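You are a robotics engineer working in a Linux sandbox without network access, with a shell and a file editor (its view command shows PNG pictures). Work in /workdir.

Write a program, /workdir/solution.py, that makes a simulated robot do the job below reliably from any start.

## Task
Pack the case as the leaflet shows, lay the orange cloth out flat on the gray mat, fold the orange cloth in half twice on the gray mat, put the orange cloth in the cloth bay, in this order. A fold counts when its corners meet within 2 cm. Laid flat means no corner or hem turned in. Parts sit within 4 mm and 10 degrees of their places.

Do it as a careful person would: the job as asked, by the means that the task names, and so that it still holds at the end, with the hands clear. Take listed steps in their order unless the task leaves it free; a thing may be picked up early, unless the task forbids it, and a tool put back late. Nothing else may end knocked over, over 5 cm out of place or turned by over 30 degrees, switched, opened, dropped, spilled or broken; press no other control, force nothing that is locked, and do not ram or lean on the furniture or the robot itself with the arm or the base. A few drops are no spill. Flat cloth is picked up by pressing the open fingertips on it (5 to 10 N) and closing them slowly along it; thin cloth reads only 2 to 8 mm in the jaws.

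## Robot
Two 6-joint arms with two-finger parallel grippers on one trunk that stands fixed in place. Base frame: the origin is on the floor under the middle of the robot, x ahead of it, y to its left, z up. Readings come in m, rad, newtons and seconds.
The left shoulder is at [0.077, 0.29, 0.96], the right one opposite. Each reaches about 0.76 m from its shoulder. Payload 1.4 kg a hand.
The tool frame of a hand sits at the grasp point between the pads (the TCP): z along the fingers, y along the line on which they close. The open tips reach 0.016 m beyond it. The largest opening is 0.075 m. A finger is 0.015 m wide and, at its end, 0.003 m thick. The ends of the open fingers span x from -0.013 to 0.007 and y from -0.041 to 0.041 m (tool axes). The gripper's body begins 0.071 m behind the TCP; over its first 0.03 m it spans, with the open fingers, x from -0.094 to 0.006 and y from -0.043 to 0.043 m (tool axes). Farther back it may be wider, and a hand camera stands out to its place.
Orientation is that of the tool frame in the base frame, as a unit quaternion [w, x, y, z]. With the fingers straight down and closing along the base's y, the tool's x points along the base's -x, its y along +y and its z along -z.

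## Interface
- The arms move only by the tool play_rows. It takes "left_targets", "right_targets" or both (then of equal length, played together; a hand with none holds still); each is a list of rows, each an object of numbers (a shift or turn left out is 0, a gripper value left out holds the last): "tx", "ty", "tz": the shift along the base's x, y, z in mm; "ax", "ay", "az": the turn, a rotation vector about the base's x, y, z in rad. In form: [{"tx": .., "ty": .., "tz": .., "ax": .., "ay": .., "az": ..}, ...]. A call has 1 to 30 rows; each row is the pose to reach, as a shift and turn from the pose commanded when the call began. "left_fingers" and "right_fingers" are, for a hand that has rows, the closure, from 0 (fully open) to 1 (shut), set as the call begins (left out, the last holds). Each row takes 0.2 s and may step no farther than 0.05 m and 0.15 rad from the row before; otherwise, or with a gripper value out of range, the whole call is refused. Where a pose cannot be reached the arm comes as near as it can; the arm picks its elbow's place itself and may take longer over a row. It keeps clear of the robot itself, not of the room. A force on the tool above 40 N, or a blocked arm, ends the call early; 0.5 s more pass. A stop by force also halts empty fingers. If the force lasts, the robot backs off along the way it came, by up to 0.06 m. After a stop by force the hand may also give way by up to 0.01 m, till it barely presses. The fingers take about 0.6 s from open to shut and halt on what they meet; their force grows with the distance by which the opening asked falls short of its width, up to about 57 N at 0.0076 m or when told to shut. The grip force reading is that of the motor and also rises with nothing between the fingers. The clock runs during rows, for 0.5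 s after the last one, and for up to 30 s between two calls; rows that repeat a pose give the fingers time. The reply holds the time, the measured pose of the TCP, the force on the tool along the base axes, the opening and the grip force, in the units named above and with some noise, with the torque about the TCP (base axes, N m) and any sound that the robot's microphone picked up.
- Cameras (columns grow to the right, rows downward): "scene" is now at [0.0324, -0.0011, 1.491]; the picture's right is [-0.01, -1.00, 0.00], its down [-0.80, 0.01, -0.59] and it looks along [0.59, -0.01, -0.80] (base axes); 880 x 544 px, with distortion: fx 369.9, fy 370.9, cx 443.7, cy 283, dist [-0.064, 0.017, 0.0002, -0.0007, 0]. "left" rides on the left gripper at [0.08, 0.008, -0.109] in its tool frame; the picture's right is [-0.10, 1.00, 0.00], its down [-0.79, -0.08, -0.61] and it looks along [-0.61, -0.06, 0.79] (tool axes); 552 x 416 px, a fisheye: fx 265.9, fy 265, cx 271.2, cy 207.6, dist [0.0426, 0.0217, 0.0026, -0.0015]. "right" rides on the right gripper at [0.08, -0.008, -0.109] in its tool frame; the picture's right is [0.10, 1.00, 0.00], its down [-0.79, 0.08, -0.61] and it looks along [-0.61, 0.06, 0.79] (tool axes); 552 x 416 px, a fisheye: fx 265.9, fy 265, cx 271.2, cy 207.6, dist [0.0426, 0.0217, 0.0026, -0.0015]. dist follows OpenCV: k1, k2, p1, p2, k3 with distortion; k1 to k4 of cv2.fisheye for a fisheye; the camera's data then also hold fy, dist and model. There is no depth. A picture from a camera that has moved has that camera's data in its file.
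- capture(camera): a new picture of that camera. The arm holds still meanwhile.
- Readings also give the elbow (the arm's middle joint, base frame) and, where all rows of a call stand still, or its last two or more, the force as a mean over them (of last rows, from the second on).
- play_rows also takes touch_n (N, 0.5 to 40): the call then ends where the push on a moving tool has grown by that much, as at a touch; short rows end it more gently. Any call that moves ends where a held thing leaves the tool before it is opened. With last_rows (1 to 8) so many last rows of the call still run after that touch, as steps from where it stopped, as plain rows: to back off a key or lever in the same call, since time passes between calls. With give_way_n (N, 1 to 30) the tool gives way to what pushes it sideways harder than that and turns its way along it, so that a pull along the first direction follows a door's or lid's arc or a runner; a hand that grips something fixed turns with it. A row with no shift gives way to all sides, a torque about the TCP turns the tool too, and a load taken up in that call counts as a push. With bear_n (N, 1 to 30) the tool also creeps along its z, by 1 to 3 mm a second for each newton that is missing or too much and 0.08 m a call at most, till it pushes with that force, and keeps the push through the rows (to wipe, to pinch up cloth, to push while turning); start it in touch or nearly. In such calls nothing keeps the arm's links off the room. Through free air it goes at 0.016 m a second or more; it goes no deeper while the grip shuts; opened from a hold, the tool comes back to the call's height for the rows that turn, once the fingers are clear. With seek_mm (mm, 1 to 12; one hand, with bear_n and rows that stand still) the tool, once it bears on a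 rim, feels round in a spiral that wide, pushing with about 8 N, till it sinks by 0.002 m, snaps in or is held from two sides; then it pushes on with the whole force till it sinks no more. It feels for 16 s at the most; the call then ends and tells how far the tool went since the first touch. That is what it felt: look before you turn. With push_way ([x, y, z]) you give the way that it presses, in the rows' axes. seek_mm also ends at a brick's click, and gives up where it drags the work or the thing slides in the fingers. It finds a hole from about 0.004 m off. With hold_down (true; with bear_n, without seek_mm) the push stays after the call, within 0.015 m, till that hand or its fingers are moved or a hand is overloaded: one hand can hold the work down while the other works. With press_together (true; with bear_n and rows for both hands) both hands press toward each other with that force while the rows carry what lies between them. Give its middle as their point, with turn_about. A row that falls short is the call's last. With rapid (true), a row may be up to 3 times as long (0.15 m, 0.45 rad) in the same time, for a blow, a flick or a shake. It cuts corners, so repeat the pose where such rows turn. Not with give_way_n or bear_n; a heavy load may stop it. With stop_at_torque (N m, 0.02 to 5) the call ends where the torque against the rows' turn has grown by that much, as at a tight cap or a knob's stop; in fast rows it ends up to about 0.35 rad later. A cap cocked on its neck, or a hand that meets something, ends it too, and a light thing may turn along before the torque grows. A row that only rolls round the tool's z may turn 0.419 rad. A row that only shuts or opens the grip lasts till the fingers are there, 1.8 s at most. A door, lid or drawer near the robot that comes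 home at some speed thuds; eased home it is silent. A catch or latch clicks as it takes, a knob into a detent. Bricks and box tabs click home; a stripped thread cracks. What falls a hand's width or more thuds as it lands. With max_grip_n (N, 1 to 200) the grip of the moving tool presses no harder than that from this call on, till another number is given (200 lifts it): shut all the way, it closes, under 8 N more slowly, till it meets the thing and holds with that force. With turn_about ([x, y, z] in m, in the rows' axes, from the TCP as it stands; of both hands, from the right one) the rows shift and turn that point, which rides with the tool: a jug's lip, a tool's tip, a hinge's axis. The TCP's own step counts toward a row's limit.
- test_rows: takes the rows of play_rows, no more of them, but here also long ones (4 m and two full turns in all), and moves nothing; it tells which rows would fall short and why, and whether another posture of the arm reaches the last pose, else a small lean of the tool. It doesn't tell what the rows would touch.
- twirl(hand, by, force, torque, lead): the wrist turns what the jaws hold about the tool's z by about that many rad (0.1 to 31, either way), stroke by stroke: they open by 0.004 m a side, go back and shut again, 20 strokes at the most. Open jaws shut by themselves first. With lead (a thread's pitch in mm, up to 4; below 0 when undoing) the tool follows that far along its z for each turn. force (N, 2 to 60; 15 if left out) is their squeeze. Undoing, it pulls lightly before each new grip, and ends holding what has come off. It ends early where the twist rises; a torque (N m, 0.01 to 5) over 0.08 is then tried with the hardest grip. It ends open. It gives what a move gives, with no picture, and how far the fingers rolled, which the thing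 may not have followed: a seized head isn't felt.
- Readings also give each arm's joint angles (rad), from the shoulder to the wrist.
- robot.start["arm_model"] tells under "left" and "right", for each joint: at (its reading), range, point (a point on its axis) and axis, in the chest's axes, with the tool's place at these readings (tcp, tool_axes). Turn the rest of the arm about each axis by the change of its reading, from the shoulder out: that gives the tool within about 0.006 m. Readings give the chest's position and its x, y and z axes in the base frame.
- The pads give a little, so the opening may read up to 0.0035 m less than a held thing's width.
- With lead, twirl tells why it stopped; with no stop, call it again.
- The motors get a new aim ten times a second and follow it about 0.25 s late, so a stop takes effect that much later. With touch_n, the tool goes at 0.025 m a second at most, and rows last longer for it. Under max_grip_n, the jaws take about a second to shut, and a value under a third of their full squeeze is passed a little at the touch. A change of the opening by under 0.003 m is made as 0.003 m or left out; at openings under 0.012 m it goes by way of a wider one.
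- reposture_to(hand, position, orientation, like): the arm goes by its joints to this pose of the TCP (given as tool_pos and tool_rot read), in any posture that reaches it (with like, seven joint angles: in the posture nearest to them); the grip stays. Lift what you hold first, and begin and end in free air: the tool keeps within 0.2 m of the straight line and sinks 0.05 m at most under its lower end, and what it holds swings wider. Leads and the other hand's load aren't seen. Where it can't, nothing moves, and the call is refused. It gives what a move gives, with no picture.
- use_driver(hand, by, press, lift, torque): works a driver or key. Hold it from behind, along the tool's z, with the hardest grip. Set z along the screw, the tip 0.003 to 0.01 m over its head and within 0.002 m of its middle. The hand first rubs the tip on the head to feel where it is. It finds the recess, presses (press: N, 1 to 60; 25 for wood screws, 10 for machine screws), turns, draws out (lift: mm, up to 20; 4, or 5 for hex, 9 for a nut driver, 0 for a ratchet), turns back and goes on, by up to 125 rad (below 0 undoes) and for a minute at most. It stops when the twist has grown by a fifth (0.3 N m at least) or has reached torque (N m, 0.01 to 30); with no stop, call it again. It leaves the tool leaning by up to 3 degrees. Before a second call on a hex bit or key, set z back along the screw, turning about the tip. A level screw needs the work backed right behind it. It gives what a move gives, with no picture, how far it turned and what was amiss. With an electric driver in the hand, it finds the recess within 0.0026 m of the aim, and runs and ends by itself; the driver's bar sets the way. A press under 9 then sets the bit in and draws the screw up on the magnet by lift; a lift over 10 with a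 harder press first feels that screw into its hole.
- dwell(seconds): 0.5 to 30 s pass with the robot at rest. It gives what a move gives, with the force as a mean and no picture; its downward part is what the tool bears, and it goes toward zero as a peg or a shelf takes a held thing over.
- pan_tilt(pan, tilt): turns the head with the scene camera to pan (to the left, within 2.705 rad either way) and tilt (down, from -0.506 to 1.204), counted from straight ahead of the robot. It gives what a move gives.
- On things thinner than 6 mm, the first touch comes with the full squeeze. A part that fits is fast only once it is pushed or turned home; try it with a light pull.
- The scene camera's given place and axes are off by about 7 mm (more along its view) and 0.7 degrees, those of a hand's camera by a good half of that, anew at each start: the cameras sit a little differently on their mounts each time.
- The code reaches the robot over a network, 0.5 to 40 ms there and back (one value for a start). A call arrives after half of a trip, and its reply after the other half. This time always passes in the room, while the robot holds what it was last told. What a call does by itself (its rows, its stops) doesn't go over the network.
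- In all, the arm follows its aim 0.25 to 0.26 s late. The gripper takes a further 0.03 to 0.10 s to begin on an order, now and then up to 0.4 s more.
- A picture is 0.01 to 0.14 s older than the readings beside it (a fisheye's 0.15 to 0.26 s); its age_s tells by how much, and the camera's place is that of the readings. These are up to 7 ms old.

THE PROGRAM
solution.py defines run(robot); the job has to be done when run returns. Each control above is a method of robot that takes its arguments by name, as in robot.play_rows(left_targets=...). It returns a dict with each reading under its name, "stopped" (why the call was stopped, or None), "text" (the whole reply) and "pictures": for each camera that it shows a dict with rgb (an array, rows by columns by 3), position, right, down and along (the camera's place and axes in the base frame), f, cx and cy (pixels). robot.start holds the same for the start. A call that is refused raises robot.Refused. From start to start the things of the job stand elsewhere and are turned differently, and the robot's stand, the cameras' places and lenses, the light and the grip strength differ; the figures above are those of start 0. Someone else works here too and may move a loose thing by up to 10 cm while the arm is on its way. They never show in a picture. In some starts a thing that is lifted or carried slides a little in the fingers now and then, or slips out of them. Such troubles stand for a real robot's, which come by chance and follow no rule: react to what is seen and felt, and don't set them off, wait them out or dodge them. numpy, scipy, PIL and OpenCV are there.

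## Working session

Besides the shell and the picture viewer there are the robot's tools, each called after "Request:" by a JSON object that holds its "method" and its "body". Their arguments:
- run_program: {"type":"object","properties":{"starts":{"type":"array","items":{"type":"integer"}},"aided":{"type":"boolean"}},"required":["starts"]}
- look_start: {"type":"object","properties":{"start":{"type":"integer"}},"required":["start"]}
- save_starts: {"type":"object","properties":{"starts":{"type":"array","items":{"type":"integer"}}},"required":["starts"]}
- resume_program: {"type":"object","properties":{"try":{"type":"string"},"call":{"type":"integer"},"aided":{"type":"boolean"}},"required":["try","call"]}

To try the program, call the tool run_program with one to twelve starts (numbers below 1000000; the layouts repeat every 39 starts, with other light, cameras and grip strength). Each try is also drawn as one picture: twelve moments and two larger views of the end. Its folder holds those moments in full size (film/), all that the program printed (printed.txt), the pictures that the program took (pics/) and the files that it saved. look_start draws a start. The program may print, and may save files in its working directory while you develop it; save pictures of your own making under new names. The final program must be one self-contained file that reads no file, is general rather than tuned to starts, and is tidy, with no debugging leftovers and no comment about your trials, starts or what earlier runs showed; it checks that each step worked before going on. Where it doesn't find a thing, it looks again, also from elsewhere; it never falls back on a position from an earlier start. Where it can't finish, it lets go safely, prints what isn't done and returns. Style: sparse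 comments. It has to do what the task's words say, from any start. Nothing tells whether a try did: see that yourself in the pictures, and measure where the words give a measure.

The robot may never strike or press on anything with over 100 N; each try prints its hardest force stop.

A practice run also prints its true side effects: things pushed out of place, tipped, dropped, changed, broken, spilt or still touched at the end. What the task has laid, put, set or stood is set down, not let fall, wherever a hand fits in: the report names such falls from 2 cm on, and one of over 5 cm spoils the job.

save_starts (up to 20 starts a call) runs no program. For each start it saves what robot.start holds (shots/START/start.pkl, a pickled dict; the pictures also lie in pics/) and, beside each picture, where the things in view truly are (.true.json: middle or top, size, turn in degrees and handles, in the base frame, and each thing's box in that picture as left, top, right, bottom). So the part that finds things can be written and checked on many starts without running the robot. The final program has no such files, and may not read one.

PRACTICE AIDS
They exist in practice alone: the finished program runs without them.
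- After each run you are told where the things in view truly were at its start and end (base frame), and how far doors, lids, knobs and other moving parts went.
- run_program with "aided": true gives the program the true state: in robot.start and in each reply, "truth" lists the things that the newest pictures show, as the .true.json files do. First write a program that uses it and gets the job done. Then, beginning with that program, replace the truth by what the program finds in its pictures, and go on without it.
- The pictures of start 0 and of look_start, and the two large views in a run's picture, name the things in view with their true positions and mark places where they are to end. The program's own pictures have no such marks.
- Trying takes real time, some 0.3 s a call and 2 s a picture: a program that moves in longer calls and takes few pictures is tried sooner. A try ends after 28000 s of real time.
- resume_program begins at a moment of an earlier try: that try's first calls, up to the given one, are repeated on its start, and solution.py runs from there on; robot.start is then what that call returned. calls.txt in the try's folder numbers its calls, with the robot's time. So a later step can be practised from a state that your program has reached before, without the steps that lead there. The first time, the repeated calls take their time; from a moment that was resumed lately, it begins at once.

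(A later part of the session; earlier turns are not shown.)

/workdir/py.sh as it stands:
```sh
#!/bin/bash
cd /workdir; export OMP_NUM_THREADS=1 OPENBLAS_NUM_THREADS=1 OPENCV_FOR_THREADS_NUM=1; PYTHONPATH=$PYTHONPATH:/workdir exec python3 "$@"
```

```bash
cd /workdir && cat src/i_outline.py && cat /tmp/x.py && cat devtail.py && cat mk.sh
```

```text
def line_through(points):
    """The middle of some points, the way in which they run from first to last, and how far they stray from it."""
    middle = points.mean(0)
    _, spreads, axes = np.linalg.svd(points - middle, full_matrices=False)
    return middle, axes[0] * np.sign(axes[0] @ (points[-1] - points[0])), spreads[1] / np.sqrt(len(points))


def crossing(first, second):
    steps = np.linalg.lstsq(np.c_[first[1], -second[1]], second[0] - first[0], rcond=None)[0]
    return first[0] + steps[0] * first[1]


class Corner:
    """A point of an outline, with the straight sides that meet there; flaw is low for a corner of the hem."""

    def __init__(self, rim, index):
        self.index, self.tip, self.parallax = index, rim[index], 0.0
        lines = [line_through(rim.take(index + way * np.arange(6, 34), 0, mode="wrap")) for way in (-1, 1)]
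        self.sides = [line[1] for line in lines]
        self.inward = unit(sum(self.sides))
        self.angle = float(np.arccos(np.clip(self.sides[0] @ self.sides[1], -1, 1)))
        self.blunt = norm(crossing(*lines) - self.tip)
        self.point = crossing(*lines) if self.blunt < 0.006 else self.tip
        self.flaw = abs(self.angle - np.pi / 2) / 0.35 + max(self.blunt - 0.003, 0) / 0.004 + sum(
            line[2] for line in lines) / 0.002

    @property
    def doubt(self):
        return min(self.flaw, 6.0) + max(self.parallax - 0.007, 0) / 0.005


def orange_in(view, site, xs, ys, z):
    """Which points of a level plane the view shows as cloth, and which it shows at all."""
    shade, seen = from_above(view, shades(view, site), z, xs, ys)
    orange = seen & (shade[..., 1] > 0.33) & (shade[..., 2] < 0.1 - 0.6 * shade[..., 1])
    orange = cv2.morphologyEx(orange.astype(np.uint8), cv2.MORPH_OPEN, np.ones((3, 3)))
    return cv2.morphologyEx(orange, cv2.MORPH_CLOSE, np.ones((5, 5))) > 0, seen


def polygon_area(points):
    return float(np.sum(np.cross(points, np.roll(points, -1, 0))[:, 2]) / 2)


class Outline:
    """The cloth's rim on a level plane, as a view shows it: points a millimetre apart, anticlockwise."""

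    def __init__(self, view, site, z=TABLE_Z):
        middle = site.poses["mat"][:3, 3]
        self.xs, self.ys = middle[0] + np.arange(-0.26, 0.3, 0.001), middle[1] + np.arange(-0.56, 0.44, 0.001)
        self.site, self.z = site, z
        self.orange, seen = orange_in(view, site, self.xs, self.ys, z + 0.001)
        self.free = ndimage.minimum_filter(seen, 25, mode="constant")
        found = max(cv2.findContours(self.orange.astype(np.uint8), cv2.RETR_EXTERNAL, cv2.CHAIN_APPROX_NONE)[0],
                    key=cv2.contourArea, default=np.zeros((1, 1, 2), np.int32))
        self.area, self.corners = cv2.contourArea(found) * 1e-6, []
        if self.area < 0.002:
            return
        cells = found[:, 0, ::-1]
        rim = np.c_[self.xs[cells[:, 0]], self.ys[cells[:, 1]], np.full(len(cells), z)]
        rim = ndimage.gaussian_filter1d(rim, 1.0, 0, mode="wrap")
        rim = np.vstack([rim, rim[:1]])[::1 if polygon_area(rim) > 0 else -1]
        along = np.r_[0, np.cumsum(np.linalg.norm(np.diff(rim, axis=0), axis=1))]
        self.rim = np.column_stack([np.interp(np.arange(0, along[-1], 0.001), along, rim[:, k]) for k in range(3)])
        self.middle = self.rim.mean(0)
        back, on = (unit(np.roll(self.rim, way * 16, 0) - self.rim) for way in (1, -1))
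        sharp = np.where(np.cross(on, back)[:, 2] > 0, dot(back, on), -1)
        peaks = (sharp == ndimage.maximum_filter1d(sharp, 25, mode="wrap")) & (sharp > -0.8)
        self.corners = [Corner(self.rim, index) for index in np.flatnonzero(peaks & self.free[self._cells(self.rim)])]

    def compare(self, others):
        """Notes how far each corner lies from its like in the other outlines; that grows with its height."""
        for corner in self.corners:
            corner.parallax = min([min([norm(corner.tip - like.tip) for like in other.corners
                                        if like.inward @ corner.inward > 0.6] + [0.025])
                                   for other in others if other.free[self._cells(corner.tip)]], default=0.012)

    def _cells(self, points):
        cells = np.round((points[..., :2] - (self.xs[0], self.ys[0])) / 0.001).astype(int)
        return np.clip(cells[..., 0], 0, len(self.xs) - 1), np.clip(cells[..., 1], 0, len(self.ys) - 1)

    def mismatch(self, view, point, reach):
        """The share of the plane near a point in which another view differs: there the cloth is raised, or has moved."""
        steps = np.arange(-reach, reach + 0.0005, 0.001)
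        orange, seen = orange_in(view, self.site, point[0] + steps, point[1] + steps, self.z + 0.001)
        near = np.dstack(np.meshgrid(steps, steps, indexing="ij"))
        seen &= np.linalg.norm(near, axis=2) < reach
        return float(np.mean((orange != self.orange[self._cells(near + point[:2])])[seen])) if seen.mean() > 0.4 else 0.0

    def along(self, first, second):
        """How far it is along the rim from one corner on to another."""
        return (second.index - first.index) % len(self.rim) / 1000

    def quad(self):
        """The four corners that span the most, anticlockwise from the near right one; None unless they span the whole."""
        corners = max(itertools.combinations(self.corners, 4), default=None,
                      key=lambda four: polygon_area(np.array([corner.point for corner in four])))
        if corners is None or abs(polygon_area(np.array([corner.point for corner in corners])) / self.area - 1) > 0.12:
            return None
        first = int(np.argmin([corner.point[0] + corner.point[1] for corner in corners]))
        return corners[first:] + corners[:first]


def sides_of(quad):
    """The lengths of the right, far, left and near sides."""
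    return np.array([norm(quad[k - 3].point - quad[k].point) for k in range(4)])
PICS=1
def experiment(robot):
    global HOOK
    rig=quick(robot); H=Hands(rig,[]); S=Spreader(H); H.stand_by(H.arms); lays=[]
    def HOOK(S,down):
        lays.append(1); checkpoint('hang%d'%len(lays),rig,down={k:({a.name:x for a,x in v.items()} if isinstance(v,dict) else v) for k,v in down.__dict__.items() if k!='arms'})
    for n in range(4):
      try:
        o=H.survey(True); q=o.quad()
        if q and lays and o.area>0.78*SIDE**2:
            checkpoint('laid',rig); S.smooth(S.smoothing(q[1],q[2])); H.survey(True); checkpoint('smooth',rig); return
        S.rearrange(o)
      except Setback as e: log('SETBACK',e); H.stand_by(H.arms)
    H.survey(True)

# ---- dev only ----
import pickle, time as _time, traceback, os
_LOG=open('log.txt','w')
_now=[0.0,0]
def log(*a):
    _LOG.write('[%d %.0fs] '%(_now[1],_now[0])+' '.join(np.array2string(x,precision=4,suppress_small=True,max_line_width=250) if isinstance(x,np.ndarray) else ('%.4f'%x if isinstance(x,float) else str(x)) for x in a)+'\n'); _LOG.flush()
class Tap:
    def __init__(s,robot):
        s.r=robot; s.start=robot.start; s.Refused=robot.Refused; s.rec=[]; s.truth=robot.start.get('truth'); s.hook=None
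    def __getattr__(s,n):
        f=getattr(s.r,n)
        def g(**k):
            _now[1]+=1
            r=f(**k); _now[0]=r.get('time',_now[0])
            if r.get('truth'): s.truth=r['truth']
            if r.get('stopped'): log('  STOP',r['stopped'][:250])
            for l in r.get('text','').split('\n'):
                if 'as far as the arm' in l and n!='test_rows': log('  SHORT',l[:200])
            s.rec.append((n,k,r)); return r
        return g
def checkpoint(name,rig,**extra):
    rb=rig.robot; rig.robot=None
    try: pickle.dump((_now[1],dict(site=rig.site.__dict__,fix=rig.scene_fix,arms={n:{k:v for k,v in a.__dict__.items() if k!='chain'} for n,a in rig.arms.items()},start=rb.start0 if 'start0' in rb.__dict__ else rb.start,extra=extra)),open('cp_%s.pkl'%name,'wb'))
    finally: rig.robot=rb
    log('checkpoint',name,'call',_now[1])
def restore(robot,path):
    n,d=pickle.load(open(path,'rb')); now=robot.start; robot.start=d['start']; robot.start0=d['start']; rig=Rig(robot); _now[1]=n
    rig.site=Site.__new__(Site); rig.site.__dict__.update(d['site']); rig.scene_fix=d['fix']
    for k,a in rig.arms.items():
        a.__dict__.update(d['arms'][k])
        if 'aimed' not in d['arms'][k]: a.rest_at(a.command)
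    return rig,d['extra']
_V={}; _look=Rig.look; _scene=Rig.scene
def _keep(rig,v):
    _V[_now[1]]=pack_views([v])[0]; _V['site']=rig.site.__dict__; return v
Rig.look=lambda self,*a,**k:_keep(self,_look(self,*a,**k))
Rig.scene=lambda self,*a,**k:_keep(self,_scene(self,*a,**k))
def run(robot):
    robot=Tap(robot); t=_time.time()
    try: experiment(robot)
    except Exception:
        log(traceback.format_exc()); print(traceback.format_exc()[-600:])
    finally:
        log('wall',_time.time()-t); pickle.dump((robot.start,robot.rec),open('rec.pkl','wb')); pickle.dump(_V,open('views.pkl','wb'))
def pack_views(views): return [{k:v for k,v in w.__dict__.items() if k not in ('_tones','shades')} for w in views]
def unpack_views(ds):
    out=[]
    for d in ds:
        v=View.__new__(View); v.__dict__.update(d); v._tones={}; v.shades=None; out.append(v)
    return out
START=int(os.path.basename(os.getcwd()).split('start')[-1]) if 'start' in os.path.basename(os.getcwd()) else -1
def quick(robot):
    """calibration from the 008 runs, without the tour"""
    n,d=pickle.load(open('/workdir/runs/008_start%d/cp_cal.pkl'%START,'rb')); rig=Rig(robot)
    rig.site=Site.__new__(Site); rig.site.__dict__.update(d['site']); rig.scene_fix=d['fix']
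    for k,a in rig.arms.items():
        for key in ('errors','cov','mount'): setattr(a,key,d['arms'][k][key])
    rig.go({arm: shifted(arm.T, (0, 0, max(0.0, 0.97 - arm.at[2]))) for arm in rig.arms.values()}, OPEN)
    rig.park(rig.arms.values()); rig.face(apply(rig.site.poses['mat'],(0,-0.06,TABLE_Z)))
    return rig
def true_cloth(rig,note=''):
    T=rig.robot.truth; m=[t for t in rig.robot.start['truth'] if t['name']=='gray mat'][0]['top']
    c=[t for t in T if t['name']=='orange cloth']
    if not c: log(note,'cloth not in truth'); return None,None
    c=c[0]; own=np.array(c['own_corners'])-(m[0],m[1],0)
    log(note,'TRUE open',c['lies_open'],'top',c['top_z'],'corners',(own-(0,0,TABLE_Z)).round(3).__mul__(1000).astype(int).tolist())
    M=rig.site.poses['mat']
    return apply(M,own),apply(M,np.array(c['centre'])-(m[0],m[1],0))
PICS=0
HOOK=None
#!/bin/bash
cat /workdir/src/[a-y]_*.py /workdir/devtail.py $1 > /workdir/solution.py; python3 -m py_compile /workdir/solution.py; date
```

```bash
cd /workdir && cat src/c_arm.py
```

```text
OPEN, TIP = 0.075, 0.016
# A finger's outline: (tool x, distance outward from its inner face, tool z).
FINGER_BACK = np.array([[0.0053, 0.0028, 0.0154], [0.0054, 0.0076, -0.0116], [0.0059, 0.0231, -0.0504]])
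FINGER_FACE = np.array([[0.0043, 0.0004, 0.0165], [-0.0078, -0.0002, 0.0135], [-0.0466, 0.0019, -0.0303]])
FINGER_ROOT = np.array([[0.006, 0.025, -0.066], [0.006, 0.0, -0.066], [-0.075, 0.0, -0.066], [-0.075, 0.025, -0.066]])
CAMERA_AT = {"left": vec(0.080, 0.008, -0.1096), "right": vec(0.080, -0.008, -0.1096)}


def on_finger(points, side, width):
    return points * (1, side, 1) + (0, side * width / 2, 0)


def finger_edges(width):
    edges = []
    for side in (-1, 1):
        back, face = on_finger(FINGER_BACK, side, width), on_finger(FINGER_FACE, side, width)
        edges += [line_edge(back[k], back[k + 1], (0, side, 0), ANY, count) for k, count in enumerate((10, 22))]
        edges += [line_edge(face[k], face[k + 1], (0, -side, 0), ANY, count) for k, count in enumerate((4, 20))]
        edges.append(np.tile(np.r_[(back[0] + face[0]) / 2, 0, 1, 0, UP, ANY, 0], (3, 1)))
    return np.vstack(edges)


def twist_rates(point, origin, axes=np.eye(3)):
    """How a pose at the point moves with shifts along, and turns about, the axes through the origin."""
    return np.block([[axes, np.cross(axes.T, point - origin).T], [np.zeros((3, 3)), axes]])


class Arm:
    """One arm: its readings, its commanded pose and a learnt map from readings to the tool's true pose."""

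    # Spreads of the joints' zeros, sag and play; the base, the links and the tool; a passing local error.
    DOUBT = np.r_[[0.05] * 6, [0.03] * 6, [0.002] * 6, [0.015] * 6,
                  ([0.002] * 3 + [0.004] * 3) * 4, [0.002] * 3, [0.008] * 3, [0.0005] * 3, [0.002] * 3]

    def __init__(self, name, start):
        self.name = name
        self.side = 1 if name == "left" else -1
        self.chain = Chain(start["arm_model"][name], pose(start["chest position"], np.array(start["chest axes"]).T))
        self.base = self.chain.points[0]
        self.q, self.heading = self.chain.home, np.zeros(6)
        self.lag = vec(0.005, 0.010, 0.009, 0.007, 0.005, 0.008)
        self.forget()
        self.take(start)
        self.command, self.aimed, self.way = self.chain.tool.copy(), self.q, np.zeros(6)
        self.told_mount = inverse(self.command) @ View(start["pictures"][name]).told
        self.mount = pose(CAMERA_AT[name], self.told_mount[:3, :3])

    def forget(self):
        self.errors, self.cov = np.zeros(len(self.DOUBT)), np.diag(self.DOUBT ** 2)

    def recall(self, view):
        """Takes up the readings at which a picture was made."""
        self.set_reading(self.chain.forward(view.q)[0], view.q)
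        self.heading, self.width = view.heading, view.opening

    def take(self, reply):
        """Takes in the readings of a reply."""
        w, x, y, z = reply[self.name + "_tool_rot"]
        self.width = reply[self.name + "_gripper_width"]
        self.squeeze = reply[self.name + "_gripper_force"]
        self.force = np.array(reply.get(self.name + "_mean force", reply[self.name + "_contact_force"]), float)
        joints = np.array(reply[self.name + "_joint angles"])[self.chain.used]
        self.set_reading(pose(reply[self.name + "_tool_pos"], Rotation.from_quat([x, y, z, w]).as_matrix()), joints)

    def set_reading(self, T, near):
        q = self.chain.solve(T, near)[0]
        keep = np.exp(-norm(q - self.q) / 0.6)
        self.errors[-6:] *= keep
        self.cov[-6:] *= keep
        self.cov[:, -6:] *= keep
        self.cov[-6:, -6:] += np.diag(self.DOUBT[-6:] ** 2) * (1 - keep ** 2)
        self.heading = np.clip(self.heading + (q - self.q) / 0.01, -1, 1)
        self.q, self.read = q, T

    def rest_at(self, command):
        """Goes on from where the arm stands, after a move that did not end where it was aimed."""
        self.command, self.aimed = command, self.q
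        self.way = np.clip((self.chain.solve(command, self.q)[0] - self.q) / self.lag, -1, 1)

    def _model(self, q, heading):
        """The true tool pose at these readings, its Jacobian and its rates by the learnt errors."""
        T, J, points = self.chain.forward(q)
        masses = np.array([points[2], points[3], apply(T, (-0.035, 0, -0.09))])
        share = np.array([[0, 0, 0], [0.8, 0.8, 1], [0, 0.8, 1], [0, 0, 1], [0, 0, 1], [0, 0, 1]])
        lever = np.sum(share[..., None] * (masses - points[:, None]), 1)
        load = np.sum(J[3:].T * np.cross(lever, -UP), 1) / 0.3 - (0, 2, 1.6, 0, 0, 0)
        e = self.errors
        T, J, points = self.chain.forward(q + e[:6] + e[6:12] * load + e[12:18] * heading)
        at = T[:3, 3]
        rates = [J, J * load, J * heading, twist_rates(at, self.base)]
        for i in range(1, 5):
            axis, link = J[3:, i], unit(np.cross(J[3:, i], np.cross(points[i + 1] - points[i], J[3:, i])))
            rates.append(twist_rates(at, points[i], np.c_[axis, link, np.cross(axis, link)]))
        rates = np.hstack(rates + [twist_rates(at, at, T[:3, :3]), np.eye(6)])
        return nudged(T, rates[:, 18:] @ e[18:]), J, rates

    def true_at(self, q):
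        return self._model(q, self.heading)[0]

    @property
    def T(self):
        return self.true_at(self.q)

    @property
    def at(self):
        return self.T[:3, 3]

    def doubt(self):
        rates = self._model(self.q, self.heading)[2]
        return rates @ self.cov @ rates.T

    def learn(self, T, information):
        """Takes in a measured true pose of the tool."""
        noise = np.linalg.inv(information + np.eye(6)) + spread(0.0002, 0.0008)
        before = self.errors.copy()
        for _ in range(3):
            guess, _, rates = self._model(self.q, self.heading)
            gain = self.cov @ rates.T @ np.linalg.inv(rates @ self.cov @ rates.T + noise)
            self.errors = before + gain @ (gap(guess, T) + rates @ (self.errors - before))
        self.cov = self.cov - gain @ rates @ self.cov
        self.cov = (self.cov + self.cov.T) / 2

    def joints_for(self, T, near=None):
        """The readings at which the tool truly has this pose, and their margin to the joints' ends."""
        if near is None:
            near = self.guess(T)
        aim, margin = self.chain.forward(near)[0], -1.0
        for _ in range(4):
            miss = gap(self.true_at(near), T)
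            aim = nudged(aim, miss)
            near, margin = self.chain.solve(aim, near)
            if norm(miss) < 0.004 or margin <= -1:
                break
        return near, margin

    def guess(self, T):
        """Joint angles from which the solver finds the elbow-up posture."""
        q, bend, _ = self.chain.postures(T)
        return q[0] - self.errors[:6] + vec(0, -0.5, 1, -0.5, 0, 0) * max(0.5 - bend[0], 0)

    def ease(self, T):
        """How far the joints stay from their ends and the elbow from straight at this pose; negative: out of reach."""
        q, margin = self.joints_for(T)
        shoulder, elbow, wrist = self.chain.forward(q)[2][1:4]
        return min(margin - 0.06, np.arccos(unit(elbow - shoulder) @ unit(wrist - elbow)) - 0.4)

    def hide_fingers(self, view):
        T, width = view.T @ inverse(self.mount), view.opening
        for side in (-1, 1):
            view.cover(apply(T, on_finger(np.vstack([FINGER_BACK[:2], FINGER_FACE]), side, width)), 2)
            view.cover(apply(T, on_finger(np.vstack([FINGER_BACK[1:], FINGER_FACE[2:], FINGER_ROOT]), side, width)))
        rail = np.array([(0.008, y, -0.064) for y in np.linspace(-0.065, 0.065, 5)]
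                        + [(0.008, y, -0.16) for y in (-0.06, 0.0, 0.06)])
        view.cover(apply(T, rail))

    def fit_mount(self, views):
        """Finds where the camera sits from the fingers' outline in its pictures."""
        T, cov = pose(self.mount[:3, 3]), spread(0.004, 0.005)
        for view in views:
            view.T = self.mount

        def edges_of(moved, view):
            return placed(finger_edges(view.opening), moved @ inverse(T))

        fit = Fit(views, edges_of, search_pose(views, edges_of, T, cov), cov, (4, 3, 2, 2), T)
        if fit.share > 0.4:
            self.mount = T @ inverse(fit.T) @ self.mount
        return fit.share > 0.4


class Unfinished(Exception):
    """A step that could not be done."""


class Rig:
    """The robot, moved and seen in the frame of the workplace."""

    ROW_KEYS = ("tx", "ty", "tz", "ax", "ay", "az")

    def __init__(self, robot):
        self.robot = robot
        self.arms = {name: Arm(name, robot.start) for name in HANDS}
        self.left, self.right = self.arms["left"], self.arms["right"]
        self.site, self.reply, self.scene_fix = None, robot.start, np.eye(4)

    def _take(self, reply):
        self.reply = reply
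        for arm in self.arms.values():
            arm.take(reply)
        return reply

    def _rows(self, arm, poses):
        return [dict(zip(self.ROW_KEYS, map(float, gap(arm.command, T) * (1e3, 1e3, 1e3, 1, 1, 1)))) for T in poses]

    @staticmethod
    def _commands(arm, path, pace):
        """Poses to command for a path of joint angles, each joint led by what its friction holds it back."""
        poses, last, way = [], arm.command, arm.way
        for before, q in zip([arm.aimed] + path, path):
            way = np.clip(way + (q - before) / 0.0015, -1, 1)
            T = arm.chain.forward(q + arm.lag * way)[0]
            step = gap(last, T)
            last = nudged(last, step / max(1.0, norm(step[:3]) / 0.049 / pace, norm(step[3:]) / 0.148 / pace))
            poses.append(last)
        return poses, way

    def play(self, paths, opening=None, free=True, **options):
        """Plays paths of joint angles, {arm: [q, ...]}; returns why it stopped, or None."""
        count = max(len(path) for path in paths.values())
        for first in range(0, count, 30):
            call, plans = dict(options), {}
            for arm, path in paths.items():
                path = (list(path) + [path[-1]] * count)[first:min(first + 30, count)]
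                plans[arm] = (arm.command, path[-1], *self._commands(arm, path, 3 if options.get("rapid") else 1))
                call[arm.name + "_targets"] = self._rows(arm, plans[arm][2])
                width = opening.get(arm) if isinstance(opening, dict) else opening
                if width is not None:
                    call[arm.name + "_fingers"] = float(np.clip(1 - width / OPEN, 0, 1))
            reply = self._take(self.robot.play_rows(**call))
            stopped = reply["stopped"] or ("as far as the arm can" in reply["text"] and "the arm fell short") or None
            for arm, (began, goal, poses, way) in plans.items():
                if stopped:
                    arm.rest_at(arm.read if "measured" in stopped else self._command_at_stop(arm, [began] + poses))
                else:
                    arm.command, arm.aimed, arm.way = poses[-1], goal, way
                    if free:
                        self._trim(arm, goal)
            if stopped:
                return stopped
        return None

    @staticmethod
    def _command_at_stop(arm, poses):
        line = np.array([T[:3, 3] for T in poses])
        nearest = poses[int(np.argmin(np.linalg.norm(line - arm.read[:3, 3], axis=1)))]
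        way = unit(line[-1] - line[0])
        return shifted(nearest, way * (way @ (arm.read[:3, 3] - nearest[:3, 3])))

    @staticmethod
    def _trim(arm, goal):
        """Puts a part of the last miss down to a commanded pose that is not where it was thought to be."""
        miss = gap(arm.chain.forward(goal)[0], arm.read)
        arm.command = nudged(arm.command, miss * (0.8 if norm(miss[:3]) > 0.006 else 0.25))

    @staticmethod
    def counts(marks, step):
        """Rows needed between the poses, each a step (or 3.5 times that in rad) long."""
        ways = [gap(a, b) for a, b in zip(marks, marks[1:])]
        return [int(np.ceil(max(norm(way[:3]) / step, norm(way[3:]) / min(3.5 * step + 0.02, 0.12), 1e-6)))
                for way in ways]

    def line(self, arm, poses, step=0.03, start=None, counts=None):
        """Joint angles along straight lines through the poses."""
        path, q = [], arm.aimed if start is None else start
        marks = [arm.true_at(q)] + list(poses)
        for now, T, count in zip(marks, poses, self.counts(marks, step) if counts is None else counts):
            for k in range(count):
                q, margin = arm.joints_for(nudged(now, gap(now, T) * (k + 1) / count), q)
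                if margin < -0.03:
                    raise Unfinished("a pose is out of the %s arm's reach" % arm.name)
                path.append(q)
        return path

    def lines(self, routes, step=0.03, rest=0):
        """Paths that take the arms through their poses, {arm: [T, ...]}, in step with each other."""
        counts = np.max([self.counts([arm.true_at(arm.aimed)] + poses, step) for arm, poses in routes.items()], 0)
        paths = {arm: self.line(arm, poses, counts=counts) for arm, poses in routes.items()}
        return {arm: path + path[-1:] * rest for arm, path in paths.items()}

    def swing(self, arm, T, step=0.04, start=None):
        """Joint angles along an easy arc to the pose."""
        q = arm.aimed if start is None else start
        goal, margin = arm.joints_for(T)
        if margin < -0.03:
            raise Unfinished("a pose is out of the %s arm's reach" % arm.name)
        marks = [arm.chain.forward(q + (goal - q) * s)[0] for s in np.linspace(0, 1, 7)]
        ways = np.array([gap(a, b) for a, b in zip(marks, marks[1:])])
        cost = np.maximum(np.linalg.norm(ways[:, :3], axis=1) / step, np.linalg.norm(ways[:, 3:], axis=1) / (3 * step))
        count = int(np.ceil(6 * cost.max() + 1e-6))
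        return [q + (goal - q) * s for s in np.r_[np.arange(1, count), count - 0.3, count] / count]

    def move(self, arm, poses, step=0.03, opening=None, rest=0, **options):
        path = self.line(arm, poses, step)
        return self.play({arm: path + path[-1:] * rest}, opening, **options)

    def go(self, goals, opening=None, step=0.04):
        return self.play({arm: (path := self.swing(arm, T, step)) + path[-1:] for arm, T in goals.items()}, opening)

    def hold(self, arms, opening=None, rows=1, **options):
        """Stands still, so that the fingers can act."""
        call = dict(options)
        for arm in arms:
            call[arm.name + "_targets"] = [{"tx": 0.0}] * rows
            if opening is not None:
                call[arm.name + "_fingers"] = float(np.clip(1 - opening / OPEN, 0, 1))
        return self._take(self.robot.play_rows(**call))

    def line_up(self, arm, T, tolerance, tries=4):
        """Comes down onto a pose by the same short way each time, aiming off by what it missed the time before."""
        aim, aside = T, 0.002 * unit(np.cross(UP, T[:3, 3] - arm.base))
        for _ in range(tries):
            top = shifted(aim, aside + 0.007 * UP)
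            stopped = self.move(arm, [top, top, shifted(aim, 0.004 * UP), aim], 0.02, rest=1, free=False)
            miss = gap(arm.T, T)
            log('   line up', miss * 1000)  # DEV
            if stopped or norm(miss[:3] * (1, 1, 0.4)) < tolerance:
                break
            aim = nudged(aim, miss * (0.85 if norm(miss[:3]) > 0.0025 else 0.4))
        return stopped

    def reachable(self, arm, path):
        """Whether the robot itself finds these joint angles in reach and clear of its own body."""
        picks = [path[i] for i in np.unique(np.linspace(0, len(path) - 1, 30).astype(int))]
        rows = self._rows(arm, [arm.chain.forward(q)[0] for q in picks])
        try:
            return "short" not in self.robot.test_rows(**{arm.name + "_targets": rows})["text"]
        except self.robot.Refused:
            return False

    def snapshot(self, arm):
        view = View(self.robot.capture(camera=arm.name)["pictures"][arm.name])
        arm.set_reading(view.told @ inverse(arm.told_mount), arm.q)
        view.q, view.heading, view.opening = arm.q, arm.heading, arm.width
        return view

    def look(self, arm, covers=(), pressing=False):
        """A picture from the arm's camera. The fixtures in it refine what is known of the arm, unless a load bends it."""
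        return self.register(arm, self.snapshot(arm), covers, pressing)

    def register(self, arm, view, covers=(), pressing=False):
        view.T = arm.T @ arm.mount
        arm.hide_fingers(view)
        open_view = view.blind
        for body in covers:
            view.cover(body)
        cov = 2 * arm.doubt() + (spread(0.003, 0.012) if pressing else spread(0.0007, 0.003))
        vague = np.sqrt(np.trace(cov[3:, 3:])) > 0.014
        fit = self.site.locate(view, arm.at, cov, search=vague)
        if not fit.good and not vague:
            fit = self.site.locate(view, arm.at, 9 * cov, search=True)
        if fit.good and not pressing:
            arm.learn(view.T @ inverse(arm.mount), fit.information / 2)
            view.T = arm.T @ arm.mount
        view.tool, view.blind, view.located = view.T @ inverse(arm.mount), open_view, fit.good
        return view

    def scene(self):
        view = View(self.robot.capture(camera="scene")["pictures"]["scene"])
        view.T = view.told @ self.scene_fix
        if self.site is None:
            self.site = Site(view)
        else:
            self.site.locate(view, apply(self.site.poses["case"], TABLE_Z * UP), spread(0.003, 0.004))
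        self.scene_fix = inverse(view.told) @ view.T
        return view

    def face(self, point):
        """Turns the head to a point."""
        way = point - View(self.robot.start["pictures"]["scene"]).eye
        tilt = np.arctan2(-way[2], np.hypot(way[0], way[1]))
        self._take(self.robot.pan_tilt(pan=float(np.arctan2(way[1], way[0])), tilt=float(min(tilt, 1.2))))

    def park(self, arms, opening=None):
        """Swings the arms out to the sides, out of the scene camera's way."""
        self.go({arm: pose(arm.base * (1, 1, 0) + (0.05, 0.27 * arm.side, 0.96), facing_down(1.4 * arm.side))
                 for arm in arms}, opening)

    def hover(self, arm, point, yaw=0.0, lean=0.0):
        """The most upright pose in reach at a point; yaw and lean count from the arm's own direction."""
        bearing = np.arctan2(*(point - arm.base)[1::-1])
        for extra in np.arange(0.0, 1.0, 0.1):
            T = pose(point, rot_z(bearing) @ rot([0, -lean - extra, 0]) @ facing_down(yaw))
            if arm.ease(T) > 0.06:
                break
        return T

    def calibrate(self):
        """Finds the fixtures, then learns each arm's errors from pictures of them. Returns all the views."""
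        self.go({arm: shifted(arm.T, (0, 0, max(0.0, 0.97 - arm.at[2]))) for arm in self.arms.values()}, OPEN)
        self.park(self.arms.values())
        for point in ((0.36, -0.14), (0.4, 0.0), (0.33, -0.25), (0.3, -0.1)):
            self.face(vec(*point, TABLE_Z))
            self.site = None
            overview = self.scene()
            if self.site.found:
                break
        else:
            raise Unfinished("the case and the mat were not found")
        case, mat = self.site.poses["case"], self.site.poses["mat"]
        tours = {
            self.right: [(case, (-0.03, -0.03, 0.93), 0.0, 0.075), (case, (-0.05, 0.02, 0.88), 0.9, 0.05),
                         (case, (0.06, -0.21, 0.95), 0.5, 0.075), (case, (-0.02, -0.25, 0.95), -0.9, 0.04),
                         (case, (-0.04, -0.26, 0.96), 1.2, 0.075)],
            self.left: [(mat, (-0.03, -0.17, 0.95), -0.5, 0.075), (mat, (-0.02, -0.1, 0.9), 0.3, 0.04),
                        (mat, (0.02, 0.0, 0.96), 0.0, 0.06), (mat, (-0.04, 0.1, 0.92), -1.0, 0.075)]}
        views = {}
        for arm, tour in tours.items():
            views[arm] = []
            for frame, point, yaw, opening in tour:
                self.go({arm: self.hover(arm, apply(frame, point), yaw)}, opening)
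                views[arm].append(self.snapshot(arm))
            self.park([arm], OPEN)
        for arm in tours:
            if not arm.fit_mount(views[arm]):
                raise Unfinished("the %s hand's fingers were not made out" % arm.name)
        for final in (False, True):
            for arm in tours:
                arm.forget()
                for view in views[arm]:
                    arm.recall(view)
                    self.register(arm, view)
                arm.take(self.reply)
            located = [overview] + [view for arm in tours for view in views[arm] if view.located]
            for _ in range(0 if final else 3):
                self.site.adjust(located)
        self.scene_fix = inverse(overview.told) @ overview.T
        if any(sum(view.located for view in views[arm]) < 2 for arm in tours):
            raise Unfinished("the hands' cameras did not find the case and the mat")
        return [overview] + views[self.right]
```

```bash
cd /workdir; ls v/ | head -80; ls runs | tail -30; cat fl.sh sv.sh
```

```text
a.png
a1.png
a2.png
an0_1.png
an0_2.png
an5_1.png
an5_2.png
b.png
c.png
c0.png
c1.png
chain.py
d.png
dbg.py
det.py
e.png
exp_pack.py
plan.py
020_start7
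021_start7
022_start7
023_start7
024_start7
025_start7
026_start7
027_start7
028_start7
029_start7
030_start0
030_start19
030_start33
030_start4
031_start0
031_start1
031_start11
031_start14
031_start19
031_start33
031_start7
031_start8
032_start0
032_start1
032_start11
032_start14
032_start19
032_start32
032_start7
032_start8
#!/bin/bash
for d in runs/$1_*; do echo "== $d"; grep -E "${2:-TRUE|area|DO |SETBACK|STOP|SHORT|FLAT|Error|stretch|wall}" $d/log.txt | sed 's/  */ /g; s/TRUE open/open/; s/00 top/ top/; s/corners//; s/, /,/g' | cut -c1-${W:-200}; done
#!/bin/bash
# sv.sh RUNNO cols size : top-down views at the surveys (area lines) of each start
a=""; for d in runs/$1_*; do c=$(grep -E "s\]  TRUE" $d/log.txt | sed 's/^\[\([0-9]*\) .*/\1/' | tail -${LAST:-99} | tr '\n' ',' | sed 's/,$//'); a="$a $(basename $d):$c"; done
rm -f v/a.png; ./py.sh osheet.py v/a.png $2 $3 $a 2>&1 | tail -3
```

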